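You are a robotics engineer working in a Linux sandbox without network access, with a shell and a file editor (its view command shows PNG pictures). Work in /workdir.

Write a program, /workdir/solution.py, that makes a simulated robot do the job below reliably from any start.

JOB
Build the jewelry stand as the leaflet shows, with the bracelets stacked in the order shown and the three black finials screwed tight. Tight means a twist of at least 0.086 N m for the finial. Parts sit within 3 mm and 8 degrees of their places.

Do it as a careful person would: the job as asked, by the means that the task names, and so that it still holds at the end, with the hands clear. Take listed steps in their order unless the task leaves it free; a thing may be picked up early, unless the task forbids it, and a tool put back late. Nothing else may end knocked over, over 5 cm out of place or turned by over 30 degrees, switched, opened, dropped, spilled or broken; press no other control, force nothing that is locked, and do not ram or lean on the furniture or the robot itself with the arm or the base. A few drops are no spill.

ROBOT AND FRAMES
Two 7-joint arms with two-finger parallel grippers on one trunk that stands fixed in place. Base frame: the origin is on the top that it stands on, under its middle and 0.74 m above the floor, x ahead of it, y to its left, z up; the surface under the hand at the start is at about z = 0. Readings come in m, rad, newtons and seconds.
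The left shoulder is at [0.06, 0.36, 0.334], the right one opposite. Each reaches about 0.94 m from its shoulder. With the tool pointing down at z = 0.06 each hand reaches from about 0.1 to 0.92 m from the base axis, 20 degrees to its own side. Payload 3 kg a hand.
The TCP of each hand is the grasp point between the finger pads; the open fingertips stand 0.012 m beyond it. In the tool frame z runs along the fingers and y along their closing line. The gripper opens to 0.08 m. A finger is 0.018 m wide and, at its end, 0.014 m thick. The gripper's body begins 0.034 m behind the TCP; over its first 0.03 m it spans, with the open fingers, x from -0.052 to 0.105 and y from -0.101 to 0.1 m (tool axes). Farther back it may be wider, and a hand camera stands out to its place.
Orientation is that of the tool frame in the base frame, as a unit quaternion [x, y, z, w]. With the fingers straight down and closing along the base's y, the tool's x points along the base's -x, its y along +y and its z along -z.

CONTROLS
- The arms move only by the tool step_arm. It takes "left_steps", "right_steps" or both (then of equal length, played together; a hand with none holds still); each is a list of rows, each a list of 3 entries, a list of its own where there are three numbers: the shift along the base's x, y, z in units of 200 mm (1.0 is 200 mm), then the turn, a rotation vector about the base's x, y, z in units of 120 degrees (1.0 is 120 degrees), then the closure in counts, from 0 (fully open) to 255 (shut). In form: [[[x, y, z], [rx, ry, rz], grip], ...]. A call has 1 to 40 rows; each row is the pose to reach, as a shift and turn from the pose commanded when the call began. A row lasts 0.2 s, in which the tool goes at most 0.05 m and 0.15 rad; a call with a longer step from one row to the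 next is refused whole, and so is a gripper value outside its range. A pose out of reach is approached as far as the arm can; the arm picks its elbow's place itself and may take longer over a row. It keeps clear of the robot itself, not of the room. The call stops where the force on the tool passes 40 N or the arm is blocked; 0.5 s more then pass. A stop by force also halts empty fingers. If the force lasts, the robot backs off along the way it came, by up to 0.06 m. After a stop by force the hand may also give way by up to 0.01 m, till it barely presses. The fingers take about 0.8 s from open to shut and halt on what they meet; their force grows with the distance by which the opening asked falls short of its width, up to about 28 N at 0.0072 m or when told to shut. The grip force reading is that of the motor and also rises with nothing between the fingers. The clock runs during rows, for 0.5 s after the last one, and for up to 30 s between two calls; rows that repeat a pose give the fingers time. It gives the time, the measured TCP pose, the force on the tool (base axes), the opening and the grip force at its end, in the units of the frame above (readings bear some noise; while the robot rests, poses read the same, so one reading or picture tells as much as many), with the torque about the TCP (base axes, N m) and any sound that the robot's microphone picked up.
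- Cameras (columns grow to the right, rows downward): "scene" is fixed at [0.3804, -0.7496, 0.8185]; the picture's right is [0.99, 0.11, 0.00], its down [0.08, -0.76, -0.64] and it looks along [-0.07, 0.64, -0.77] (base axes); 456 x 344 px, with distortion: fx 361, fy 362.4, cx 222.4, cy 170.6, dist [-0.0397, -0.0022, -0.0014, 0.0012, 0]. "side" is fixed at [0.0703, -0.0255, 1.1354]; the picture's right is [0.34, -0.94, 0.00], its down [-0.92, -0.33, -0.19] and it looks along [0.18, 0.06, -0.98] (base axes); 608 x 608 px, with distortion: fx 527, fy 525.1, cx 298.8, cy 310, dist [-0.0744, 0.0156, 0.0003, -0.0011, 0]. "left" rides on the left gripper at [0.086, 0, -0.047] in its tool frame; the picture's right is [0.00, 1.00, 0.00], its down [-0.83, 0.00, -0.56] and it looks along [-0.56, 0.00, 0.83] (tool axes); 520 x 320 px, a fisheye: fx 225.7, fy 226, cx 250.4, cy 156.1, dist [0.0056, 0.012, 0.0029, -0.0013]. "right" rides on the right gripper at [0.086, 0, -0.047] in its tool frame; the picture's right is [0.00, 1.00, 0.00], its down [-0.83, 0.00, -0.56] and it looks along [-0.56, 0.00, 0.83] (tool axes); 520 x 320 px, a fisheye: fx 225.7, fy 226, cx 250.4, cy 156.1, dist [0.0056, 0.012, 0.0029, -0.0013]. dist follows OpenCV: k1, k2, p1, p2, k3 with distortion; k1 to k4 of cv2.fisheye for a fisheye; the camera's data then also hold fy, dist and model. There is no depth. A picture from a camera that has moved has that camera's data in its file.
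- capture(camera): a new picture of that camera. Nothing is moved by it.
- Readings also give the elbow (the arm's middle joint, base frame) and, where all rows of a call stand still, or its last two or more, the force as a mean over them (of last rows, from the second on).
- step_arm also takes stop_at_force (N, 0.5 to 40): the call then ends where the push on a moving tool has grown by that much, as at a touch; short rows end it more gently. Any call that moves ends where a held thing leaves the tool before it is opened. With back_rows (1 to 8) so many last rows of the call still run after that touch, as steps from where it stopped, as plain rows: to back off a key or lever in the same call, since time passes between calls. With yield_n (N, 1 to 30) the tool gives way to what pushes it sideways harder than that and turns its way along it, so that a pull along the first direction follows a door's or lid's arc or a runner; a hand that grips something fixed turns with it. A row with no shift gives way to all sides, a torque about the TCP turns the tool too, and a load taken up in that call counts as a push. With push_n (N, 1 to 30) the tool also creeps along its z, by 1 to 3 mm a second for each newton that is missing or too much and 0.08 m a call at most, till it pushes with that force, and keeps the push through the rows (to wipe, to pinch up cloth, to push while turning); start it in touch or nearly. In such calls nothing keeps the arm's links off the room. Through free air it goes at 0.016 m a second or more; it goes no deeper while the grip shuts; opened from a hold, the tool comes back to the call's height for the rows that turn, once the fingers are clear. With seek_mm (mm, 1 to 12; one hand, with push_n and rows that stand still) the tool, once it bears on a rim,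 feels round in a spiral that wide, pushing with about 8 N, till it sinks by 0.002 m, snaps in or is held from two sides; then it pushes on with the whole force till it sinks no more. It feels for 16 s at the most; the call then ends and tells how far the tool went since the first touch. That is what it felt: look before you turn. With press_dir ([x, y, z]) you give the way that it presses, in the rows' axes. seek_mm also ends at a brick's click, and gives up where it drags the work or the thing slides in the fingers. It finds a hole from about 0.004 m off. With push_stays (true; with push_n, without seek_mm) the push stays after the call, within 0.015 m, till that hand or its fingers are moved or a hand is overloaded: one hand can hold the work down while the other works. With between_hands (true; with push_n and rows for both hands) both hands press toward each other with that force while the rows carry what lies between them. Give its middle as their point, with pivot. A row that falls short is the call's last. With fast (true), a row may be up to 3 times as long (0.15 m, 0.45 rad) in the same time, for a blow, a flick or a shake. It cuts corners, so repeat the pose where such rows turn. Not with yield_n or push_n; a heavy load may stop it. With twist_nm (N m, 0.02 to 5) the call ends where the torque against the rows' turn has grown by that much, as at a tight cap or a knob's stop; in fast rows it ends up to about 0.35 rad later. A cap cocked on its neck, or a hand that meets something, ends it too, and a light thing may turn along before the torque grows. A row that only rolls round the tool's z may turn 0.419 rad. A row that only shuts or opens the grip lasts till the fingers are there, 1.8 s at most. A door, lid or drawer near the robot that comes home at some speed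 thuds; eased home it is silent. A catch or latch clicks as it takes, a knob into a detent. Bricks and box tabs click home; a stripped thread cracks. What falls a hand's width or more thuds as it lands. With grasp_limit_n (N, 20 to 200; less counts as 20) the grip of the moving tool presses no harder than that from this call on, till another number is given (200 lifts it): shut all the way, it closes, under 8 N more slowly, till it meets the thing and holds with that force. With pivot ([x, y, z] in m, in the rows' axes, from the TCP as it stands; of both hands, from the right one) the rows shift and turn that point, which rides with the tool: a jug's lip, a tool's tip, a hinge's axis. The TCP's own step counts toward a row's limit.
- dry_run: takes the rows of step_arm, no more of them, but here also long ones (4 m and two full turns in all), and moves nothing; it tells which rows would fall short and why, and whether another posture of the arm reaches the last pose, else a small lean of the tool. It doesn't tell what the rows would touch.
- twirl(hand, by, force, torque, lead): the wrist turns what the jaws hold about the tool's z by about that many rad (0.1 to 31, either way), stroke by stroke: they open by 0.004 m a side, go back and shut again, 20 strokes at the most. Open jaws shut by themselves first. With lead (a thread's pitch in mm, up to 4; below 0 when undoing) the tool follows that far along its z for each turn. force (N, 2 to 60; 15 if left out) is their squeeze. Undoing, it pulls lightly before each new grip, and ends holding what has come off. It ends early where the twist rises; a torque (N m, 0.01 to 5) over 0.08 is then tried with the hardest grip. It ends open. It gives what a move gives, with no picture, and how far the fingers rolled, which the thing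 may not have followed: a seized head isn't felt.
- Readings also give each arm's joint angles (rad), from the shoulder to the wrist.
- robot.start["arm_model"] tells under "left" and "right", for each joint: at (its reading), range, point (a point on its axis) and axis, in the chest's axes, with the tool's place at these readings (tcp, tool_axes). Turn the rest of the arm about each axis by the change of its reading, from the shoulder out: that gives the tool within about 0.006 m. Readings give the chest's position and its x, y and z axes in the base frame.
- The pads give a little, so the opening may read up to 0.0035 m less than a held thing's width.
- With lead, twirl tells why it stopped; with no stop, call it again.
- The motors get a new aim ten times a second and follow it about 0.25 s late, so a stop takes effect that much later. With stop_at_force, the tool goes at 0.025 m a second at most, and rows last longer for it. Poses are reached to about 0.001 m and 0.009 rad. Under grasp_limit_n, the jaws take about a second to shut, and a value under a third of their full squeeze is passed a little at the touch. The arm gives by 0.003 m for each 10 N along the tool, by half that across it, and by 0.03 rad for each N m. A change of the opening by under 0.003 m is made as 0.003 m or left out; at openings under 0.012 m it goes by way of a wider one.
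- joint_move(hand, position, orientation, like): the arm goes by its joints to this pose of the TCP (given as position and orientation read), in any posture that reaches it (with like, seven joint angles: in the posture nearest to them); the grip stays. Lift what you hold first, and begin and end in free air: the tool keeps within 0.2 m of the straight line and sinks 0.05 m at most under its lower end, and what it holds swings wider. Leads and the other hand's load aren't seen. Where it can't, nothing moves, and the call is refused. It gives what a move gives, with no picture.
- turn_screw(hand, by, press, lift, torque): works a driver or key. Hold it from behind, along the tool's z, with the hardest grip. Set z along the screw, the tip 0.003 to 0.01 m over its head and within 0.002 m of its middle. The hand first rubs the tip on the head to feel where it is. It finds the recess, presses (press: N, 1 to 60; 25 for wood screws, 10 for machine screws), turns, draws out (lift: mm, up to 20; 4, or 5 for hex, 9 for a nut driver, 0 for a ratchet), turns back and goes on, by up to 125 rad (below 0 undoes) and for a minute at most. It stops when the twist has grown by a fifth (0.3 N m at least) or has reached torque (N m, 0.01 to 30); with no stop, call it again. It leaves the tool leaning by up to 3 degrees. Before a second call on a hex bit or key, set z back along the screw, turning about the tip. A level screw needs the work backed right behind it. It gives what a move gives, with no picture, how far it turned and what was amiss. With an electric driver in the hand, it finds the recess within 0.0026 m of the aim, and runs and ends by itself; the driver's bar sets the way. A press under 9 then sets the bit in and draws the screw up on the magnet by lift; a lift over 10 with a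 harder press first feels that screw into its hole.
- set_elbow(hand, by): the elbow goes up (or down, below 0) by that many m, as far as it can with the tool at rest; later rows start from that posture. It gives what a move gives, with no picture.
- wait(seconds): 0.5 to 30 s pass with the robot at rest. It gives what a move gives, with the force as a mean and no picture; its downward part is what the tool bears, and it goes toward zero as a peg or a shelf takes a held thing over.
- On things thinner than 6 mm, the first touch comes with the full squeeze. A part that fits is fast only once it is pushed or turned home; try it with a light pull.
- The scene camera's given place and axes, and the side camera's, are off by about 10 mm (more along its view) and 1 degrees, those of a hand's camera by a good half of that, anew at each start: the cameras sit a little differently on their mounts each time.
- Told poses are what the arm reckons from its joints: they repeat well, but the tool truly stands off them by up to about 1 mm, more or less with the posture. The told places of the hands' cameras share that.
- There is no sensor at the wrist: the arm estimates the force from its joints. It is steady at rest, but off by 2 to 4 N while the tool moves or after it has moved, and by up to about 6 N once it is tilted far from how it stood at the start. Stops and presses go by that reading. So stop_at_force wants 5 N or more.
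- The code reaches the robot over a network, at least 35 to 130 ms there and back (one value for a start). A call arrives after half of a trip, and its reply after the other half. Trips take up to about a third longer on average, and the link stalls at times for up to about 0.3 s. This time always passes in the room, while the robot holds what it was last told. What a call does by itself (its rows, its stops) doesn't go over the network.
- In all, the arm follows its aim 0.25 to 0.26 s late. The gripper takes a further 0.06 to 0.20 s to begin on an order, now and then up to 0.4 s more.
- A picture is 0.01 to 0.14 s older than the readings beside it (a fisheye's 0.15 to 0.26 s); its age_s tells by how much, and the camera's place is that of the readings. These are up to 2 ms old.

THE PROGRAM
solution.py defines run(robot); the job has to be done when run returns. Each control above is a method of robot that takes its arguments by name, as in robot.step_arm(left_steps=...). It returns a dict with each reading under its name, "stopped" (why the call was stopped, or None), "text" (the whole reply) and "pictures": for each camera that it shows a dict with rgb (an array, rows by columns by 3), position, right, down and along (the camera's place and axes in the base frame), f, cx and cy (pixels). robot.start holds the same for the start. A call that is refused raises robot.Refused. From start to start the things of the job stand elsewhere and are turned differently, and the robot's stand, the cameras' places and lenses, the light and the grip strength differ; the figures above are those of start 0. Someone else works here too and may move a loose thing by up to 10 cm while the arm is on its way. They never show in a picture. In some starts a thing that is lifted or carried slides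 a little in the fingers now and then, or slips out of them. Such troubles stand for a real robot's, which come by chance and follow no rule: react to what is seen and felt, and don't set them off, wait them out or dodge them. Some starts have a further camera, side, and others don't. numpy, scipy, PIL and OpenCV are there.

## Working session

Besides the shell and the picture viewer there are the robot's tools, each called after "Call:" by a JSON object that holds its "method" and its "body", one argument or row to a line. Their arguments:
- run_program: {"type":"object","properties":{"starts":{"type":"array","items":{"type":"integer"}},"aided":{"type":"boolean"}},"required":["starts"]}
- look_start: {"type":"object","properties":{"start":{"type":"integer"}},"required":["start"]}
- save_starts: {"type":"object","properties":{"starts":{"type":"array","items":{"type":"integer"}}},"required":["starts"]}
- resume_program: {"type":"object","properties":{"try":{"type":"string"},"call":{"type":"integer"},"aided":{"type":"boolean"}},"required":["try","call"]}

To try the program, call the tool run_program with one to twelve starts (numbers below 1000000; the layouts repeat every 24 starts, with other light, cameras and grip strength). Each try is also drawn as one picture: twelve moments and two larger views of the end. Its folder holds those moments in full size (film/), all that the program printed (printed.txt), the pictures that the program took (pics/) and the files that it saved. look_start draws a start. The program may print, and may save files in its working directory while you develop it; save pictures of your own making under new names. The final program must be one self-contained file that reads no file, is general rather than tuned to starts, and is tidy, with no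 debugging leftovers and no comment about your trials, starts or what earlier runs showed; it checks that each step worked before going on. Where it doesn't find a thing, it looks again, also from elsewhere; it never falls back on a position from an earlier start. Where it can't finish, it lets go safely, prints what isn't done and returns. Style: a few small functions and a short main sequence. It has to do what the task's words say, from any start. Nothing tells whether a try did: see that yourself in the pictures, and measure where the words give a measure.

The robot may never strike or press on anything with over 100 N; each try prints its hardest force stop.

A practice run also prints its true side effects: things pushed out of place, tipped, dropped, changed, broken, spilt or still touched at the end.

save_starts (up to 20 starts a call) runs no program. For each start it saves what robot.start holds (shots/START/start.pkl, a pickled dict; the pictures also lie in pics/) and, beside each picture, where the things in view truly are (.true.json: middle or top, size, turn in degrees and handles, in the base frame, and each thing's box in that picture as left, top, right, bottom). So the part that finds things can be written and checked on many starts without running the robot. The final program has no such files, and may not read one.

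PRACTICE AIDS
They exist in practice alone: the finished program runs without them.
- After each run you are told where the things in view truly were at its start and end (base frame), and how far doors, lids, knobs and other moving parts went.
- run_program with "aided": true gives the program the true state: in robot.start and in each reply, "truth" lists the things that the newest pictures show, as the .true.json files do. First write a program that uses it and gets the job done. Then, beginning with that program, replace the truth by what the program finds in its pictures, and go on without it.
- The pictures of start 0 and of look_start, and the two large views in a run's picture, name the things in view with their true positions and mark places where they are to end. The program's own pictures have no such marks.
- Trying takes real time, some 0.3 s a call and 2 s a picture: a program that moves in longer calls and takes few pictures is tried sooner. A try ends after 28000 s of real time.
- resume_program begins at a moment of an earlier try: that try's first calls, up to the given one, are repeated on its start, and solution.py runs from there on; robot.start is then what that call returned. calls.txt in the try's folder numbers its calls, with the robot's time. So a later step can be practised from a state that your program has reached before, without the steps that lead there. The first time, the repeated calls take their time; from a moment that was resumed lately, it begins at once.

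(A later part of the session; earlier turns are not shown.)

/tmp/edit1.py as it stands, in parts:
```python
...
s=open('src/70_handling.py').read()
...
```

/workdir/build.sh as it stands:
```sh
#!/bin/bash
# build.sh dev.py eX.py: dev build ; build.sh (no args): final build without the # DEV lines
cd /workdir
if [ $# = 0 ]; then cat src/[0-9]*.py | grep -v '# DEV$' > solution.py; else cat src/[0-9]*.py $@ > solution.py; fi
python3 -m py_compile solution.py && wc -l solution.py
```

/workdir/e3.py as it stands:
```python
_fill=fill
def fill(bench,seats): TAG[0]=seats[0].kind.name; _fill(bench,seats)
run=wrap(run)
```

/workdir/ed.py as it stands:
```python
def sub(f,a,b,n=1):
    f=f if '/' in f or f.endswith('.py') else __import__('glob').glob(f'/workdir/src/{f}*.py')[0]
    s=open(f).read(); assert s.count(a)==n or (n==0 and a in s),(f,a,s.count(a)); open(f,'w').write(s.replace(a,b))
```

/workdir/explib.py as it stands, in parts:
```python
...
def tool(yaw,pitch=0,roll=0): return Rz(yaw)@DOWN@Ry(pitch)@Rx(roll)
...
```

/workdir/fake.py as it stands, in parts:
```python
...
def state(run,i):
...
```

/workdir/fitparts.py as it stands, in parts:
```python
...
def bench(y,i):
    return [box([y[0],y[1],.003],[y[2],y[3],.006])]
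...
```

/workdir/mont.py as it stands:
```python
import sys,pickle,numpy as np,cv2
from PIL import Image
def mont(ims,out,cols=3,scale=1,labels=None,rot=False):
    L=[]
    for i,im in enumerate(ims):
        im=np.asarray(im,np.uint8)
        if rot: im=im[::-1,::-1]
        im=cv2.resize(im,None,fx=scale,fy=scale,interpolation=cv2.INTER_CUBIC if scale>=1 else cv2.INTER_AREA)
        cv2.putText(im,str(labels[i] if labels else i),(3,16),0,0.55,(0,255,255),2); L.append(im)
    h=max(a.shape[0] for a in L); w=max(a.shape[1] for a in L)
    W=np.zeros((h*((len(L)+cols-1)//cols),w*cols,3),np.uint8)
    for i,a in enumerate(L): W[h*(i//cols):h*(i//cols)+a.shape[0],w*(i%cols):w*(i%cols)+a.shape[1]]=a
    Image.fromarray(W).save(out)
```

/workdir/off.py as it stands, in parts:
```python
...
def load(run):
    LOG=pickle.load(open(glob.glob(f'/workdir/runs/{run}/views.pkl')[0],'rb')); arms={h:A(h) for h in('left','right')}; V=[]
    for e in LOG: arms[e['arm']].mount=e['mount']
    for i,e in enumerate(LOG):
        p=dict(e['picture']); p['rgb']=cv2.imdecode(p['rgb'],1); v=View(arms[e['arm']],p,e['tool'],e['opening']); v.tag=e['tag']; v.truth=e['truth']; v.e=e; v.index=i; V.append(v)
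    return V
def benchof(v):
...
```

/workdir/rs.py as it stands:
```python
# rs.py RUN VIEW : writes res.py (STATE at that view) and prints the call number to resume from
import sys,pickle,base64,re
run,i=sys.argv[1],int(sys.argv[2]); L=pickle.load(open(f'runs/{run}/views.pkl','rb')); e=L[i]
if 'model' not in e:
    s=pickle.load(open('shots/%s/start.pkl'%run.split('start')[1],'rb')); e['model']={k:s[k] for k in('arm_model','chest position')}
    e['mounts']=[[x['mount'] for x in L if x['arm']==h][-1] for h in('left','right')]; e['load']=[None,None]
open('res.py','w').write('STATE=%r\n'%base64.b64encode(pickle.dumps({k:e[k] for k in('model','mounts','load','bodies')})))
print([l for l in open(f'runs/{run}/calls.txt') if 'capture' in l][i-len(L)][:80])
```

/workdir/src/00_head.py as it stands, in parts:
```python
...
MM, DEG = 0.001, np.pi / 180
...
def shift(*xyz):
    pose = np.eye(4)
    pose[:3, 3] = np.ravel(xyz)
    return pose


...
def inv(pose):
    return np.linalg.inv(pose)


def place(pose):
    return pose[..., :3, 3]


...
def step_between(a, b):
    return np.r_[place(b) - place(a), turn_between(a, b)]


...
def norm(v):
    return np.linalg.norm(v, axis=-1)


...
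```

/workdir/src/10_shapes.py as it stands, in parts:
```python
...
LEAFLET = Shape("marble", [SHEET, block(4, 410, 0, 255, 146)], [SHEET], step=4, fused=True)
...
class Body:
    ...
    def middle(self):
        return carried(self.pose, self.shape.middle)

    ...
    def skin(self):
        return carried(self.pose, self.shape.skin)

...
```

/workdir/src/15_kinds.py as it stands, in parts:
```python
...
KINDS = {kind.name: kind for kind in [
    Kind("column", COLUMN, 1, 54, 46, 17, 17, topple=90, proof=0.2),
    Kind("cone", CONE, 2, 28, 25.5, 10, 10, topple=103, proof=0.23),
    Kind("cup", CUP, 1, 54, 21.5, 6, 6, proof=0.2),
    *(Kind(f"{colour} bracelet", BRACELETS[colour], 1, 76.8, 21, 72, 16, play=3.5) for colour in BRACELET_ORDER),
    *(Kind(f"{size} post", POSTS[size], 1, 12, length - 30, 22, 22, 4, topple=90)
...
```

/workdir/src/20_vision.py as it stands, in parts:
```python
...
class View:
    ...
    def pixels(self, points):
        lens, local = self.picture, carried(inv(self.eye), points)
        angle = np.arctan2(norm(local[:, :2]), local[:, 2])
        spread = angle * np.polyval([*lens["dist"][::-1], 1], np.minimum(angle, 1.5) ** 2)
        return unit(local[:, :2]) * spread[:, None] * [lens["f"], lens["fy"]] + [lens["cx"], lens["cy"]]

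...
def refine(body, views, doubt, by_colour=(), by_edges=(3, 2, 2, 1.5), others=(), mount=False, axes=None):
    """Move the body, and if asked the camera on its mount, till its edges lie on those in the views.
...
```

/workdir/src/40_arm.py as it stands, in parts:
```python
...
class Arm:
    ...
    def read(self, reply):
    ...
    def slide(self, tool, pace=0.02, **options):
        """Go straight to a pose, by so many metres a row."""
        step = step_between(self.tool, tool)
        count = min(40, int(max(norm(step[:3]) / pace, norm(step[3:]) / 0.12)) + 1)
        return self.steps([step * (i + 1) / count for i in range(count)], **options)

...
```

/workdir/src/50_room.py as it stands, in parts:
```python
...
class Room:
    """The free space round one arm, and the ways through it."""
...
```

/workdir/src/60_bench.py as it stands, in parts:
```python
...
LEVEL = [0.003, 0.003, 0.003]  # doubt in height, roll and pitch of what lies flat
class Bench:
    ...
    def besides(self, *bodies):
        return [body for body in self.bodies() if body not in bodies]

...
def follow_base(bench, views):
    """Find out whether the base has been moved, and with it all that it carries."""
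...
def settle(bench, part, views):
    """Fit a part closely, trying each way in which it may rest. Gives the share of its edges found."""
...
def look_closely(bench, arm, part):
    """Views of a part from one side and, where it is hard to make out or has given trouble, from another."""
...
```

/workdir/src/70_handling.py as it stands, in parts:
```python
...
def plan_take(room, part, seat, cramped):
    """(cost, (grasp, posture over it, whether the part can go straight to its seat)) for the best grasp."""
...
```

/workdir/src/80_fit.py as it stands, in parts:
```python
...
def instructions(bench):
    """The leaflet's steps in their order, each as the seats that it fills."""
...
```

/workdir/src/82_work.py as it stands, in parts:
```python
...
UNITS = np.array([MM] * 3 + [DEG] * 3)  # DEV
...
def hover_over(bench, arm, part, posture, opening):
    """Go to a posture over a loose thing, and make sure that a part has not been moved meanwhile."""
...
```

```bash
cd /workdir && cat > _e.py <<'E'
from ed import sub
sub('60','''def find_standing_posts(bench, views):''','''def follow_leaflet(bench, views):
    """Find out whether the leaflet, which is light, has been shifted."""
    leaflet = bench.leaflets[0]
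    seen = Body(LEAFLET, leaflet.pose)
    fit = refine(seen, views, [10, 5, *LEVEL, 3], (24, 14, 8, 5, 3), (), bench.besides(leaflet))
    print("  leaflet fit %.2f" % fit, (step_between(leaflet.pose, seen.pose) / UNITS)[[0, 1, 5]], (seen.middle - bench.leaflet_spot)[:2] / MM)  # DEV
    if fit > 0.4:
        leaflet.pose = seen.pose


def find_standing_posts(bench, views):''')
sub('60','''    fit = settle(bench, part, look_closely(bench, arm, part))
''','''    views = look_closely(bench, arm, part)
    if bench.whim and norm(bench.leaflets[0].skin - part.middle).min() < 0.06:
        follow_leaflet(bench, views)
    fit = settle(bench, part, views)
''')
sub('82','''    follow_base(bench, views)
''','''    follow_base(bench, views)
    follow_leaflet(bench, views)
''')
E
python _e.py; cat > t17.py <<'E'
# follow_leaflet on logged close views / look-arounds
from off import *
import re
for run in sys.argv[1:]:
    V=load(run); txt=open(f'runs/{run}/printed.txt').read(); print('==',run)
    for i,x,y,z in re.findall(r'settle v(\d+) .*\[\s*(\S+)\s+(\S+)\s+(\S+)\s*\]',txt):
        i=int(i); b=benchof(V[i]); p=np.array([x,y,z],float)*MM; b.leaflet_spot=b.leaflets[0].middle
        d=norm(b.leaflets[0].skin-p).min()
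        if d<.06:
            T=V[i].truth; T=T if isinstance(T,list) or T is None else T['things']
            print(i,V[i].tag,'d %.0f'%(d/MM),end=''); follow_leaflet(b,V[i:i+2])
E
ls runs | tail -32 | tr '\n' ' '; python t17.py 034_start72 034_start73 034_start78 037_start17 037_start19 2>&1 | tail -60
```

```text
033_start5 033_start6 033_start8 034_start72 034_start73 034_start74 034_start75 034_start76 034_start77 034_start78 034_start79 034_start80 034_start81 034_start82 034_start83 035_start78 036_start15 036_start16 036_start17 036_start18 036_start19 036_start20 036_start21 036_start22 036_start23 036_start4 036_start7 036_start9 037_start17 037_start19 037_start22 037_start23 == 034_start72
39 cone d 55  leaflet fit 0.74 [-1.2 -5.1  0.1] [-1.2 -5.1]
== 034_start73
25 cone d 49  leaflet fit 0.72 [-0.6 -4.2 -0.1] [-0.6 -4.3]
39 cone d 51  leaflet fit 0.81 [ 0.2 -3.1 -0.1] [ 0.2 -3.2]
== 034_start78
25 cone d 46  leaflet fit 0.91 [-0.4 -0.5 -0.4] [-0.5 -1. ]
== 037_start17
18 cone d 56  leaflet fit 0.84 [ 0.5 -0.9 -0.3] [ 0.5 -1.3]
28 cone d 47  leaflet fit 0.92 [ 0.1 -0.6 -0.4] [ 0.1 -1.1]
40 cone d 46  leaflet fit 0.88 [ 0.3 -1.  -0.2] [ 0.3 -1.2]
52 cone d 40  leaflet fit 0.85 [ 0.6 -1.  -0.3] [ 0.6 -1.4]
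61 cone d 13  leaflet fit 0.75 [-2.  -1.9  0.8] [-2. -1.]
72 cone d 5  leaflet fit 0.82 [12.2 -5.   3.3] [12.  -0.8]
82 cone d 3  leaflet fit 0.78 [11.6 -4.9  3.4] [11.4 -0.7]
87 cone d 5  leaflet fit 0.85 [11.2 -4.7  3.4] [11.  -0.5]
92 cone d 4  leaflet fit 0.78 [11.3 -5.   3.2] [11.1 -0.9]
97 cone d 10  leaflet fit 0.78 [15.4 -4.1  3.4] [15.2  0.1]
117 cone d 6  leaflet fit 0.80 [17.2 -6.3  3.3] [17.  -2.1]
127 cone d 21  leaflet fit 0.81 [17.1 -5.6  3.3] [17.  -1.4]
== 037_start19
40 cone d 38  leaflet fit 0.78 [-0.  -3.9  0.2] [-0.1 -3.6]
63 cone d 27  leaflet fit 0.69 [ 1.1 -3.5 -0. ] [ 1.1 -3.5]
96 tall post d 11  leaflet fit 0.83 [ 3.2 -0.2 -0.3] [ 3.2 -0.6]
101 tall post d 8  leaflet fit 0.83 [ 3.5  0.3 -0.4] [ 3.6 -0.1]
106 tall post d 7  leaflet fit 0.90 [ 3.9  0.6 -0.4] [3.9 0.1]
111 tall post d 7  leaflet fit 0.84 [ 7.1  0.9 -0.7] [7.1 0. ]
116 tall post d 2  leaflet fit 0.80 [ 7.7  1.1 -0.6] [7.7 0.3]
126 tall post d 1  leaflet fit 0.73 [ 7.9  1.3 -0.7] [7.9 0.4]
131 tall post d 2  leaflet fit 0.85 [ 6.8  0.4 -0.7] [ 6.8 -0.5]
141 tall post d 2  leaflet fit 0.78 [ 5.8  0.  -0.8] [ 5.8 -1. ]
```

```bash
cd /workdir && cat > t18.py <<'E'
# inspect + planning at logged states
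from fake import *
for c in sys.argv[1:]:
    run,i=c.split(':'); i=int(i); V=load(run); r,b=state(run,i+1); name=V[i].tag; k=KINDS[name]; b.whim=.7
    seat=[s for st in islice(instructions(b),{'cone':1,'tall post':5,'medium post':6,'short post':7}.get(name,99)) for s in st if s.kind is k and all(norm(place(p.pose-s.home))>.004 for p in b.fitted)][0]
    p=min([p for p in b.loose if p.kind is k],key=lambda p:norm(V[i].pixels(p.middle[None])[0]-[260,160]))
    print('==',c,name); follow_leaflet(b,V[i:i+2]); settle(b,p,V[i:i+4])
    T=V[i].truth; T=T if isinstance(T,list) or T is None else T['things']
    if T: print('  truth',[(t['name'],np.array(t['centre'])*1000,t['yaw'],t['tilt']) for t in T if norm(t['centre']-p.middle)<.03], 'zmin %.1f'%(p.skin[:,2].min()/MM))
    for rnd in range(2):
      got=0
      for a in b.arms:
        room=Room(b,a,p,parked=True); t=time.time()
        for cr in (0,1):
            cost,pl=plan_take(room,p,seat,cr)
            if pl: g=pl[0]; got=1; print(a.name,'grasp cramped',cr,'cost %.1f pitch %.0f open %.0f h %.0f'%(cost,np.arcsin(g.tool[2,0])/DEG,g.opening/MM,inv(g.hold)[2,3]/MM),pl[2],'%.0f s'%(time.time()-t)); break
      if got: break
      es=None
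      for a in b.arms:
        for f in (plan_easing,plan_shove)[:1+rnd]:
            t1=time.time(); cost,pl=f(Room(b,a,parked=True),p); print(a.name,f.__name__,'%.2f'%cost,pl and (place(pl[0].tool)*1000,pl[0].opening,pl[0].push*1000,'%.0f'%(step_between((p if f is plan_shove else b.leaflets[0]).pose,pl[0].pose)[5]/DEG)),'%.0f s'%(time.time()-t1))
            if f is plan_easing and pl: es=pl[0]
      if es and not rnd: b.leaflets[0].pose=es.pose
E
time (python t18.py 037_start17:61 037_start19:96 037_start23:101 > /tmp/a.txt 2>&1 & python t18.py 036_start23:197 037_start17:92 > /tmp/b.txt 2>&1; wait); cat /tmp/a.txt /tmp/b.txt
```

```text
== 037_start17:61 cone
  leaflet fit 0.75 [-2.  -1.9  0.8] [-2. -1.]
  settle v61 fit 0.72 lean 108.5 off flat 68.0 [504.4 -82.6  13.1]
  truth [('ring cone', array([505., -83.,  12.]), 19.0, 108)] zmin 0.7
left grasp cramped 1 cost 52.3 pitch 24 open 67 h 13 False 18 s
== 037_start19:96 tall post
  leaflet fit 0.83 [ 3.2 -0.2 -0.3] [ 3.2 -0.6]
  settle v96 fit 0.64 lean 89.6 off flat 232.1 [508.4  91.5   4.9]
  truth [('tall brass post', array([508.,  91.,   6.]), -77.0, 90)] zmin -1.9
left plan_easing 0.23 (array([536.6,  16.7,  64.4]), 0.014, array([34.7,  0.6, -0.1]), '-1') 0 s
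right plan_easing 0.23 (array([536.6,  16.7,  64.4]), 0.014, array([34.7,  0.6, -0.1]), '-1') 0 s
left plan_easing inf None 0 s
  shoves 100 cramp now 5.03
left plan_shove 4.05 (array([508.6, -44.5,  20.4]), np.float64(0.014), array([  8. , 191.8,   0. ]), '2') 9 s
right plan_easing inf None 0 s
  shoves 100 cramp now 5.02
right plan_shove 2.71 (array([509.6, -44. ,  20.7]), np.float64(0.014), array([ -2.3, 192. ,  -0. ]), '-6') 10 s
== 037_start23:101 tall post
  leaflet fit 0.91 [ 1.3 -2.2 -0. ] [ 1.3 -2.2]
  settle v101 fit 0.74 lean 89.4 off flat 231.8 [458.8  85.6   4.8]
  truth [('tall brass post', array([458.,  85.,   6.]), -15.0, 90)] zmin -2.6
left plan_easing 0.22 (array([477.1,  15.3,  64.9]), 0.014, array([35.4,  0.3, -0.1]), '-1') 0 s
right plan_easing 0.22 (array([477.1,  15.3,  64.9]), 0.014, array([35.4,  0.3, -0.1]), '-1') 0 s
left plan_easing inf None 0 s
  shoves 100 cramp now 4.64
left plan_shove 3.93 (array([447.8, -25.6,  23. ]), np.float64(0.014), array([-1.3, 80. ,  0. ]), '-2') 8 s
right plan_easing inf None 0 s
  shoves 100 cramp now 4.63
right plan_shove 3.94 (array([464.1,   9.5,  22.9]), np.float64(0.08), array([-0.5, 80. ,  0. ]), '-1') 8 s
== 036_start23:197 short post
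  leaflet fit 0.74 [ 1.3  0.4 -0.4] [ 1.3 -0. ]
  settle v197 fit 0.62 lean 32.8 off flat 40.2 [486.2 100.7  56.7]
  truth [('short brass post', array([487., 101.,  57.]), -91.0, 33)] zmin -1.3
left grasp cramped 1 cost 6.0 pitch -19 open 22 h 103 True 19 s
== 037_start17:92 cone
  leaflet fit 0.78 [11.3 -5.   3.2] [11.1 -0.9]
  settle v92 fit 0.66 lean 103.0 off flat 61.7 [ 526.1 -129.8   11.1]
  truth [('ring cone', array([ 527., -130.,   10.]), 9.0, 103)] zmin 0.9
left grasp cramped 1 cost 49.6 pitch 28 open 67 h 15 False 19 s
right grasp cramped 1 cost 47.8 pitch -12 open 57 h 11 False 17 s
real	1m59.827s
user	3m33.117s
sys	0m2.724s
```

```bash
cd /workdir && ./build.sh dev.py e11.py
```

```text
2182 solution.py
```

Call:
{"method": "run_program", "body": {
  "starts": [17,19,23,22],
  "aided": true
}}

```text
start 17: the program ran to its end; ended at 1430 s after 802 calls; force stops 0; side effects: none; picture: runs/038_start17/film.png
truly, at the start (base frame, m): marble base middle [0.346, 0.05, 0.026], turned -90.0 degrees; bracelet column middle [0.365, -0.172, 0.042], turned 36.0 degrees; resin bracelet middle [0.286, -0.28, 0.014], turned -90.0 degrees; resin bracelet middle [0.217, -0.176, 0.014], turned 71.0 degrees; resin bracelet middle [0.481, -0.31, 0.014], turned 81.0 degrees; ring cone middle [0.476, 0.113, 0.035], turned -104.0 degrees; ring cone middle [0.466, 0.054, 0.035], turned -142.0 degrees; earring cup middle [0.464, -0.025, 0.015], turned -90.0 degrees; tall brass post middle [0.441, 0.305, 0.111], turned -90.0 degrees; necklace bar middle [0.229, 0.235, 0.015], turned -2.0 degrees; medium brass post middle [0.441, 0.36, 0.091], turned -90.0 degrees; necklace bar middle [0.258, 0.47, 0.013], turned 156.0 degrees; short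 brass post middle [0.441, 0.25, 0.071], turned -90.0 degrees; necklace bar middle [0.38, 0.361, 0.02], turned -116.0 degrees; finial middle [0.199, 0.333, 0.012], turned -15.0 degrees; finial middle [0.243, 0.081, 0.018], turned 111.0 degrees
truly, at the end (base frame, m): marble base middle [0.346, 0.05, 0.026], turned -90.0 degrees; bracelet column middle [0.365, -0.172, 0.042], turned 36.0 degrees; resin bracelet middle [0.286, -0.28, 0.014], turned -90.0 degrees; resin bracelet middle [0.217, -0.176, 0.014], turned 71.0 degrees; resin bracelet middle [0.481, -0.31, 0.014], turned 81.0 degrees; ring cone middle [0.314, 0.062, 0.053], turned 66.0 degrees; ring cone middle [0.406, -0.25, 0.029], turned 15.0 degrees; earring cup middle [0.399, -0.245, 0.015], turned 60.0 degrees; tall brass post middle [0.441, 0.305, 0.111], turned -90.0 degrees; necklace bar middle [0.229, 0.235, 0.015], turned -2.0 degrees; medium brass post middle [0.441, 0.36, 0.091], turned -90.0 degrees; necklace bar middle [0.258, 0.47, 0.013], turned 156.0 degrees; short brass post middle [0.441, 0.25, 0.071], turned -90.0 degrees; necklace bar middle [0.38, 0.361, 0.02], turned -116.0 degrees; finial middle [0.199, 0.333, 0.012], turned -15.0 degrees; finial middle [0.243, 0.081, 0.018], turned 111.0 degrees

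start 19: the program ran to its end; ended at 1251 s after 586 calls; force stops 0; side effects: none; picture: runs/038_start19/film.png
truly, at the start (base frame, m): marble base middle [0.346, 0.0, 0.026], turned -90.0 degrees; bracelet column middle [0.469, -0.179, 0.042], turned -96.0 degrees; resin bracelet middle [0.191, -0.349, 0.012], turned 74.0 degrees; resin bracelet middle [0.12, -0.217, 0.008], turned -65.0 degrees; resin bracelet middle [0.486, -0.298, 0.014], turned -5.0 degrees; ring cone middle [0.455, 0.093, 0.035], turned 158.0 degrees; ring cone middle [0.466, 0.03, 0.035], turned -90.0 degrees; earring cup middle [0.466, -0.047, 0.015], turned 9.0 degrees; tall brass post middle [0.441, 0.255, 0.111], turned -90.0 degrees; necklace bar middle [0.23, 0.212, 0.015], turned -135.0 degrees; medium brass post middle [0.441, 0.31, 0.091], turned -90.0 degrees; necklace bar middle [0.28, 0.434, 0.009], turned 179.0 degrees; short brass post middle [0.441, 0.2, 0.071], turned -90.0 degrees; necklace bar middle [0.356, 0.24, 0.023], turned -90.0 degrees; finial middle [0.199, 0.334, 0.012], turned -52.0 degrees; finial middle [0.313, 0.302, 0.018], turned 174.0 degrees
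truly, at the end (base frame, m): marble base middle [0.346, 0.0, 0.026], turned -90.0 degrees; bracelet column middle [0.464, -0.181, 0.042], turned -87.0 degrees; resin bracelet middle [0.191, -0.349, 0.012], turned 74.0 degrees; resin bracelet middle [0.12, -0.217, 0.008], turned -65.0 degrees; resin bracelet middle [0.486, -0.298, 0.014], turned -5.0 degrees; ring cone middle [0.314, 0.012, 0.053], turned -48.0 degrees; ring cone middle [0.314, -0.036, 0.053], turned 99.0 degrees; earring cup middle [0.466, -0.047, 0.015], turned 9.0 degrees; tall brass post middle [0.518, 0.143, 0.006], turned 169.0 degrees; necklace bar middle [0.23, 0.212, 0.015], turned -135.0 degrees; medium brass post middle [0.441, 0.31, 0.091], turned -90.0 degrees; necklace bar middle [0.28, 0.434, 0.009], turned 179.0 degrees; short brass post middle [0.441, 0.2, 0.071], turned -90.0 degrees; necklace bar middle [0.356, 0.24, 0.023], turned -90.0 degrees; finial middle [0.199, 0.334, 0.012], turned -52.0 degrees; finial middle [0.313, 0.302, 0.018], turned 174.0 degrees

start 23: the program ran to its end; ended at 1282 s after 531 calls; force stops 0; side effects: none; picture: runs/038_start23/film.png
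truly, at the start (base frame, m): marble base middle [0.296, 0.0, 0.026], turned -90.0 degrees; bracelet column middle [0.328, -0.218, 0.042], turned 146.0 degrees; resin bracelet middle [0.206, -0.319, 0.014], turned -180.0 degrees; resin bracelet middle [0.236, -0.215, 0.014], turned -90.0 degrees; resin bracelet middle [0.428, -0.312, 0.014], turned 178.0 degrees; ring cone middle [0.423, 0.074, 0.035], turned -97.0 degrees; ring cone middle [0.416, 0.03, 0.035], turned -90.0 degrees; earring cup middle [0.415, -0.107, 0.015], turned -102.0 degrees; tall brass post middle [0.391, 0.255, 0.111], turned -90.0 degrees; necklace bar middle [0.252, 0.262, 0.015], turned 178.0 degrees; medium brass post middle [0.391, 0.31, 0.091], turned -90.0 degrees; necklace bar middle [0.269, 0.388, 0.015], turned 89.0 degrees; short brass post middle [0.391, 0.2, 0.071], turned -90.0 degrees; necklace bar middle [0.151, 0.145, 0.014], turned -173.0 degrees; finial middle [0.195, 0.059, 0.018], turned 82.0 degrees; finial middle [0.151, 0.216, 0.012], turned -173.0 degrees
truly, at the end (base frame, m): marble base middle [0.296, 0.0, 0.026], turned -90.0 degrees; bracelet column middle [0.328, -0.218, 0.042], turned 146.0 degrees; resin bracelet middle [0.206, -0.319, 0.014], turned -180.0 degrees; resin bracelet middle [0.236, -0.215, 0.014], turned -90.0 degrees; resin bracelet middle [0.428, -0.312, 0.014], turned 178.0 degrees; ring cone middle [0.264, -0.036, 0.053], turned -143.0 degrees; ring cone middle [0.264, 0.012, 0.053], turned 47.0 degrees; earring cup middle [0.414, -0.107, 0.015], turned -102.0 degrees; tall brass post middle [0.454, 0.077, 0.006], turned -179.0 degrees; necklace bar middle [0.252, 0.262, 0.015], turned 178.0 degrees; medium brass post middle [0.391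, 0.31, 0.091], turned -90.0 degrees; necklace bar middle [0.269, 0.388, 0.015], turned 89.0 degrees; short brass post middle [0.391, 0.2, 0.071], turned -90.0 degrees; necklace bar middle [0.151, 0.145, 0.014], turned -173.0 degrees; finial middle [0.195, 0.059, 0.018], turned 82.0 degrees; finial middle [0.151, 0.216, 0.012], turned -173.0 degrees

start 22: the program ran to its end; ended at 1216 s after 570 calls; force stops 0; side effects: none; picture: runs/038_start22/film.png
truly, at the start (base frame, m): marble base middle [0.346, -0.05, 0.026], turned -90.0 degrees; bracelet column middle [0.47, -0.265, 0.042], turned 171.0 degrees; resin bracelet middle [0.234, -0.399, 0.014], turned -119.0 degrees; resin bracelet middle [0.266, -0.264, 0.014], turned -150.0 degrees; resin bracelet middle [0.403, -0.4, 0.014], turned 79.0 degrees; ring cone middle [0.478, -0.049, 0.035], turned 23.0 degrees; ring cone middle [0.481, -0.185, 0.035], turned 140.0 degrees; earring cup middle [0.469, 0.03, 0.015], turned 13.0 degrees; tall brass post middle [0.441, 0.205, 0.111], turned -90.0 degrees; necklace bar middle [0.427, 0.346, 0.015], turned 99.0 degrees; medium brass post middle [0.441, 0.26, 0.091], turned -90.0 degrees; necklace bar middle [0.321, 0.213, 0.023], turned 103.0 degrees; short brass post middle [0.441, 0.15, 0.071], turned -90.0 degrees; necklace bar middle [0.223, 0.301, 0.015], turned -142.0 degrees; finial middle [0.488, 0.206, 0.018], turned -22.0 degrees; finial middle [0.288, 0.405, 0.012], turned -92.0 degrees
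truly, at the end (base frame, m): marble base middle [0.346, -0.05, 0.026], turned -90.0 degrees; bracelet column middle [0.47, -0.265, 0.042], turned 171.0 degrees; resin bracelet middle [0.234, -0.399, 0.014], turned -119.0 degrees; resin bracelet middle [0.266, -0.264, 0.014], turned -150.0 degrees; resin bracelet middle [0.403, -0.4, 0.014], turned 79.0 degrees; ring cone middle [0.547, -0.254, 0.01], turned 52.0 degrees; ring cone middle [0.314, -0.038, 0.053], turned -174.0 degrees; earring cup middle [0.469, 0.03, 0.015], turned 13.0 degrees; tall brass post middle [0.441, 0.205, 0.111], turned -90.0 degrees; necklace bar middle [0.427, 0.346, 0.015], turned 99.0 degrees; medium brass post middle [0.441, 0.26, 0.091], turned -90.0 degrees; necklace bar middle [0.321, 0.213, 0.023], turned 103.0 degrees; short brass post middle [0.441, 0.15, 0.071], turned -90.0 degrees; necklace bar middle [0.223, 0.301, 0.015], turned -142.0 degrees; finial middle [0.488, 0.206, 0.018], turned -22.0 degrees; finial middle [0.288, 0.405, 0.012], turned -92.0 degrees
```

```bash
cd /workdir; for s in 19 23; do echo "=== $s"; sed -n '/DROP tall/,$p' runs/038_start$s/printed.txt | grep -v "stock\|base gain\|hover v\|seen " | cut -c1-170 | head -60; done
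```

```text
=== 19
>>> DROP tall post [509.72 178.23 146.66] v119
Trying again: the tall post slipped out of the fingers.
  leaflet fit 0.74 [2.66 2.94 0.03] [24.87  1.76]
tall post left [505.34  84.65   6.3 ]
  leaflet fit 0.80 [-0.65 -1.25  0.06] [24.22  0.6 ]
  settle v125 fit 0.54 lean 89.9 off flat 234.4 [505.64  71.74   2.88]
  shoves 20 cramp now 5.03
  shoves 17 cramp now 5.01
  pushed False [-3.38 95.94  0.  ] [-3.47 95.95  0.4 ] [ 0.1  0.4 -1.5]
tall post left [502.33 159.68   2.88]
  leaflet fit 0.85 [0.98 0.52 0.13] [25.19  1.28]
  settle v130 fit 0.65 lean 89.7 off flat 233.1 [512.59 155.49   3.85]
  shoves 94 cramp now 5.00
  shoves 100 cramp now 5.03
  pushed False [ 15.43 -28.03   0.  ] [ 14.98 -27.9   -1.07] [ 0.5  1.6 -0.2]
Traceback (most recent call last):
  File "solution.py", line 2123, in run
    try: main(robot)
         ~~~~^^^^^^^
  File "solution.py", line 2180, in run
    try: fill(bench,seats)
         ~~~~^^^^^^^^^^^^^
  File "solution.py", line 2054, in fill
    if advance(bench, seats[0]):
       ~~~~~~~^^^^^^^^^^^^^^^^^
  File "solution.py", line 2002, in advance
    arm = next((arm for arm in bench.arms if arm.load), None) or fetch(bench, seat)
                                                                 ~~~~~^^^^^^^^^^^^^
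  File "solution.py", line 2168, in fetch
    if time.time()-T0>1700: raise SystemError('time')
                            ^^^^^^^^^^^^^^^^^^^^^^^^^
SystemError: time

real 1706 s cpu 638 s views 135
                                                                                                                                                                          
=== 23
>>> DROP tall post [465.19 181.95 135.  ] v113
Trying again: the tall post slipped out of the fingers.
  leaflet fit 0.86 [-1.7   1.25  0.34] [31.25 -2.82]
tall post left [455.75  76.16   4.87]
  leaflet fit 0.84 [ 0.75 -0.71 -0.12] [32.   -3.69]
  settle v119 fit 0.58 lean 90.8 off flat 235.7 [455.93  78.07   3.26]
  shoves 100 cramp now 5.02
  shoves 100 cramp now 5.00
  pushed False [  6.47 175.88  -0.  ] [  5.97 175.15   0.58] [-0.8 -1.   1.3]
Traceback (most recent call last):
  File "solution.py", line 2123, in run
    try: main(robot)
         ~~~~^^^^^^^
  File "solution.py", line 2180, in run
    try: fill(bench,seats)
         ~~~~^^^^^^^^^^^^^
  File "solution.py", line 2054, in fill
    if advance(bench, seats[0]):
       ~~~~~~~^^^^^^^^^^^^^^^^^
  File "solution.py", line 2002, in advance
    arm = next((arm for arm in bench.arms if arm.load), None) or fetch(bench, seat)
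                                                                 ~~~~~^^^^^^^^^^^^^
  File "solution.py", line 2168, in fetch
    if time.time()-T0>1700: raise SystemError('time')
                            ^^^^^^^^^^^^^^^^^^^^^^^^^
SystemError: time

real 1790 s cpu 696 s views 124
                                                                                                                                                                          
```

```bash
cd /workdir; for s in 17 22; do echo "=== $s"; sed -n '/DROP/,$p' runs/038_start$s/printed.txt | grep "DROP\|Trying\|pushed\|TAKE\|FAIL\|set down\|settle\|Error" | cut -c1-130 | tail -42; done
```

```text
=== 17
Trying again: the cone is not where it was.
  settle v77 fit 0.75 lean 78.9 off flat 41.0 [456.92 -36.66  29.35]
  TAKE open 66 turns 55 axis.y 0.0 cone(457,-37,29 y-121 t79) cup(466,-37,15 y-94 t0)
  set down [ 431.54 -499.74   23.65] lean 77 3.649605839206059
  settle v84 fit 0.66 lean 79.7 off flat 41.3 [ 434.07 -496.09   23.53]
  TAKE open 37 turns 0 axis.y 0.0 cone(434,-496,23 y77 t79) cup(424,-499,9 y109 t0)
Trying again: the fingers met something on their way down to the cone.
  settle v95 fit 0.73 lean 79.2 off flat 41.0 [ 434.1  -496.17   23.58]
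  TAKE open 57 turns 40 axis.y 0.0 cone(434,-496,23 y77 t79) cup(424,-499,9 y109 t0)
  set down [ 431.8  -224.69   30.76] lean 85 7.919672414580241
  settle v102 fit 0.66 lean 80.2 off flat 42.6 [ 428.17 -224.62   29.78]
  TAKE open 42 turns 20 axis.y 0.0 cone(429,-225,29 y92 t80) cup(421,-231,15 y125 t0)
Trying again: the fingers met something on their way down to the cone.
  settle v113 fit 0.75 lean 80.1 off flat 41.3 [ 428.22 -224.64   29.64]
  TAKE open 66 turns 55 axis.y 0.0 cone(429,-225,29 y93 t80) cup(421,-231,15 y125 t0)
  set down [ 432.25 -497.09   23.11] lean 84 5.394258367474498
Trying again: the cone has been put down again and again.
  settle v126 fit 0.70 lean 79.1 off flat 41.2 [ 432.76 -497.48   23.17]
  TAKE open 66 turns 55 axis.y 0.0 cone(432,-498,23 y107 t79) cup(426,-505,9 y142 t0)
  set down [ 406.62 -248.73   30.6 ] lean 81 6.707426259047057
Trying again: the cone has been put down again and again.
  settle v139 fit 0.71 lean 80.7 off flat 41.7 [ 408.97 -245.09   29.42]
  TAKE open 59 turns 40 axis.y 0.0 cone(409,-246,29 y-23 t80) cup(407,-237,15 y25 t0)
  set down [ 457.89 -473.98   22.75] lean 89 6.115997061805205
Trying again: the cone has been put down again and again.
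  settle v152 fit 0.50 lean 61.8 off flat 33.1 [ 449.76 -474.37   28.54]
  TAKE open 63 turns 55 axis.y 0.0 cone(456,-475,23 y14 t79) cup(449,-469,9 y59 t0)
Trying again: the cone has moved.
  settle v163 fit 0.67 lean 80.3 off flat 41.8 [ 455.82 -474.19   23.37]
  TAKE open 59 turns 40 axis.y 0.0 cone(456,-475,23 y14 t79) cup(449,-469,9 y59 t0)
  set down [ 407.43 -250.19   29.79] lean 89 7.0170437040820985
Trying again: the cone has been put down again and again.
  settle v176 fit 0.72 lean 75.8 off flat 39.4 [ 407.46 -247.13   29.84]
  TAKE open 65 turns 55 axis.y 0.0 cone(407,-248,29 y-78 t79) cup(414,-242,15 y-30 t0)
  set down [ 407.56 -500.22   22.57] lean 90 6.941276932110219
Trying again: the cone has been put down again and again.
  settle v189 fit 0.70 lean 79.6 off flat 41.3 [ 406.17 -499.57   23.39]
  TAKE open 58 turns 40 axis.y 0.0 cone(406,-500,23 y6 t79) cup(400,-493,9 y51 t0)
  set down [ 407.08 -249.99   29.36] lean 81 4.833931065998141
Trying again: the cone has been put down again and again.
    if time.time()-T0>1700: raise SystemError('time')
SystemError: time
=== 22
>>> DROP cone [492.55  26.39  74.15] v22
Trying again: the cone slipped out of the fingers.
  settle v28 fit 0.78 lean 0.1 off flat 0.2 [ 481.35 -184.95   34.87]
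  TAKE open 38 turns 0 axis.y 0.0 cone(481,-185,35 y140 t0)
>>> DROP cone [ 513.89 -228.16   95.88] v34
Trying again: the cone slipped out of the fingers.
  settle v40 fit 0.74 lean 103.6 off flat 68.7 [506.64 -32.94  10.5 ]
  pushed True [36.24 -0.05  0.29] [9.53 0.06 0.43] [ 2.9 -0.8 -0.6]
  settle v45 fit 0.69 lean 103.4 off flat 66.2 [505.07 -32.91  12.18]
  TAKE open 68 turns 55 axis.y 0.2 cone(506,-33,10 y11 t103)
Trying again: the fingers missed the cone.
  settle v56 fit 0.71 lean 103.4 off flat 64.0 [ 515.56 -272.16   10.03]
  TAKE open 61 turns 55 axis.y 0.2 cone(515,-272,10 y-178 t103)
Trying again: the fingers missed the cone.
  settle v67 fit 0.74 lean 103.1 off flat 63.5 [ 550.87 -280.61   10.06]
  TAKE open 37 turns 0 axis.y 0.0 cone(551,-280,10 y-165 t103)
  set down [ 384.45 -550.75   32.15] lean 21 0.15807344854072702
  settle v74 fit 0.79 lean 0.1 off flat 0.3 [ 394.03 -536.99   29.22]
  TAKE open 38 turns 0 axis.y 0.0 cone(394,-537,29 y45 t0)
>>> DROP cone [ 521.7  -236.23   87.86] v80
Trying again: the cone slipped out of the fingers.
  settle v86 fit 0.77 lean 103.6 off flat 62.4 [ 525.47 -152.13   10.45]
  TAKE open 40 turns 0 axis.y 0.2 cone(525,-152,10 y132 t103)
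  set down [ 460.29 -525.12   10.47] lean 103 0.45825725233852865
  settle v93 fit 0.71 lean 103.3 off flat 63.7 [ 459.65 -521.62   10.32]
  TAKE open 37 turns 0 axis.y 0.0 cone(459,-521,10 y-93 t103)
  set down [ 409.76 -600.94   31.87] lean 20 0.49718089022196194
  settle v100 fit 0.83 lean 0.2 off flat 0.2 [ 418.1  -613.22   28.84]
  TAKE open 38 turns 0 axis.y 0.0 cone(418,-613,29 y-81 t0)
  settle v109 fit 0.79 lean 103.6 off flat 63.7 [547.09 -49.15  10.14]
  TAKE open 69 turns 55 axis.y 0.2 cone(547,-49,10 y128 t103)
Trying again: the cone slipped out of the fingers.
  settle v120 fit 0.69 lean 103.3 off flat 63.4 [542.92 -72.95  10.29]
  pushed False [   1.73 -127.99   -0.  ] [   1.17 -128.41   -0.71] [1.9 1.  0.4]
  settle v125 fit 0.70 lean 103.2 off flat 63.5 [ 548.38 -188.01   10.53]
  pushed False [  2.04 -79.97  -0.  ] [  2.67 -80.02   0.75] [ 3.1 -0.5  0.8]
    if time.time()-T0>1700: raise SystemError('time')
SystemError: time
```

```bash
cd /workdir && grep -h "pushed True" runs/038_*/printed.txt; cat > _t.py <<'E'
import re,glob,collections
C=collections.defaultdict(list)
for f in glob.glob('runs/03[678]_*/printed.txt'):
    if '038_start17' in f: continue
    L=[l for l in open(f) if re.match(r'  TAKE|Trying|  set down|  peck|>>> DROP',l)]
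    for a,b in zip(L,L[1:]):
        m=re.match(r'  TAKE open (\d+) turns (\d+) axis.y (\S+) (\w+)\(.*? t(\d+)',a)
        if m and int(m[5])>50: C[m[4],round(int(m[2])/10)*10].append('ok' if not b.startswith('Try') else 'miss' if 'missed' in b else 'slip' if 'slipped' in b else 'met' if 'met' in b else b[14:40])
for k in sorted(C): print(k,collections.Counter(C[k]))
E
python _t.py;  for s in 19 23; do echo "=== $s"; sed -n '/DROP/,/DROP tall/p' runs/038_start$s/printed.txt | grep "DROP\|Trying\|pushed\|TAKE\|FAIL\|set down\|Error" | cut -c1-110 | tail -32; done
```

```text
  pushed True [34.87  0.7  -0.27] [12.33  1.09  0.43] [ 0.5 -1.  -1. ]
  pushed True [28.77  1.04 -0.22] [16.39  0.45  0.83] [-0.1 -1.8 -1.7]
  pushed True [36.24 -0.05  0.29] [9.53 0.06 0.43] [ 2.9 -0.8 -0.6]
  pushed True [36.2 -0.2  0.4] [4.37 1.   0.36] [-1.2 -0.7 -0.5]
  pushed True [35.63 -0.27  0.39] [ 8.22 -0.3   0.76] [ 0.3 -0.8 -1.7]
  pushed True [29.35 -0.39  0.32] [16.17  0.06  1.26] [-0.1 -1.1 -2.5]
  pushed True [15.75 -0.38  0.17] [ 7.3  -0.17 -0.24] [-0.5 -1.6 -1.3]
  pushed True [15.75 -0.38  0.17] [14.4  -0.57  1.16] [-2.8 -0.3  0.6]
('cone', 0) Counter({'ok': 10, 'slip': 1})
('cone', 20) Counter({'miss': 2, 'ok': 2})
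('cone', 40) Counter({'ok': 1})
('cone', 60) Counter({'miss': 2, 'slip': 1, 'ok': 1})
=== 19
>>> DROP cone [493.09  44.61  87.59] v22
Trying again: the cone slipped out of the fingers.
  TAKE open 38 turns 0 axis.y 0.0 cone(466,30,35 y-90 t0)
>>> DROP cone [481.53 -69.48  72.73] v34
Trying again: the cone slipped out of the fingers.
  TAKE open 38 turns 0 axis.y 0.0 cone(524,45,30 y-145 t45)
  set down [ 383.63 -223.87   16.94] lean 103 0.5826273700916089
  TAKE open 36 turns 0 axis.y 0.0 cone(384,-225,16 y178 t103)
  set down [ 410.17 -349.2    37.79] lean 27 0.7879318457652065
  TAKE open 38 turns 0 axis.y 0.0 cone(422,-357,35 y-15 t0)
  pushed True [34.87  0.7  -0.27] [12.33  1.09  0.43] [ 0.5 -1.  -1. ]
  pushed True [28.77  1.04 -0.22] [16.39  0.45  0.83] [-0.1 -1.8 -1.7]
  TAKE open 65 turns 55 axis.y 0.0 cone(511,-102,10 y171 t103)
  set down [ 410.23 -348.54   16.74] lean 109 -0.8479730241526053
  TAKE open 36 turns 0 axis.y 0.0 cone(397,-325,16 y17 t103)
  set down [ 410.1  -348.97   37.97] lean 20 0.21668482934343591
  TAKE open 38 turns 0 axis.y 0.0 cone(415,-358,35 y86 t0)
>>> DROP cone [ 527.9  -184.11   70.7 ] v93
Trying again: the cone slipped out of the fingers.
  TAKE open 39 turns 20 axis.y 0.2 cone(640,-240,10 y143 t103)
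  set down [ 384.22 -225.07   40.16] lean 19 2.729225351307915
  TAKE open 38 turns 0 axis.y 0.0 cone(386,-234,35 y-15 t0)
  TAKE open 23 turns 0 axis.y 0.0 post(441,255,111 y-90 t0)
>>> DROP tall post [509.72 178.23 146.66] v119
=== 23
>>> DROP cone [445.05  32.1   89.8 ] v22
Trying again: the cone slipped out of the fingers.
  TAKE open 38 turns 0 axis.y 0.0 cone(423,74,35 y-97 t0)
>>> DROP cone [441.78 -82.58  88.02] v34
Trying again: the cone slipped out of the fingers.
  TAKE open 38 turns 0 axis.y 0.0 cone(467,-83,30 y-82 t43)
  set down [407.08 450.62  32.37] lean 17 0.5807029919177239
  TAKE open 38 turns 0 axis.y 0.0 cone(414,453,29 y134 t0)
>>> DROP cone [431.8  188.63  89.56] v53
Trying again: the cone slipped out of the fingers.
  TAKE open 41 turns 20 axis.y 0.0 cone(467,22,30 y-107 t47)
  set down [355.12 525.49  31.41] lean 26 -0.9870838454964538
  TAKE open 38 turns 0 axis.y 0.0 cone(367,521,29 y122 t0)
  pushed True [36.2 -0.2  0.4] [4.37 1.   0.36] [-1.2 -0.7 -0.5]
  pushed True [35.63 -0.27  0.39] [ 8.22 -0.3   0.76] [ 0.3 -0.8 -1.7]
  pushed True [29.35 -0.39  0.32] [16.17  0.06  1.26] [-0.1 -1.1 -2.5]
  pushed True [15.75 -0.38  0.17] [ 7.3  -0.17 -0.24] [-0.5 -1.6 -1.3]
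  pushed True [15.75 -0.38  0.17] [14.4  -0.57  1.16] [-2.8 -0.3  0.6]
  TAKE open 38 turns 0 axis.y 0.0 cone(425,190,35 y-84 t0)
  TAKE open 22 turns 0 axis.y 0.0 post(391,255,111 y-90 t0)
>>> DROP tall post [465.19 181.95 135.  ] v113
```

```bash
cd /workdir && cat > _e.py <<'E'
from ed import sub
sub('82','''    hover_over(bench, arm, body, posture, shove.opening)
    if not arm.slide(shove.tool, 4 * MM, stop_at_force=9)["stopped"]:
        if not arm.slide(shift(shove.push) @ shove.tool, 4 * MM, stop_at_force=8)["stopped"]:
''','''    hover_over(bench, arm, body, posture, shove.opening)
    force = 14 if body in bench.leaflets else 8
    if not arm.slide(shove.tool, 4 * MM, stop_at_force=9)["stopped"]:
        if not arm.slide(shift(shove.push) @ shove.tool, 4 * MM, stop_at_force=force)["stopped"]:
''')
E
python _e.py; rm -rf good039; cp -r src good039; ./build.sh dev.py e3.py; df -h /workdir | tail -1
```

```text
2151 solution.py
/dev/vda        252G   15G   67G  18% /
```

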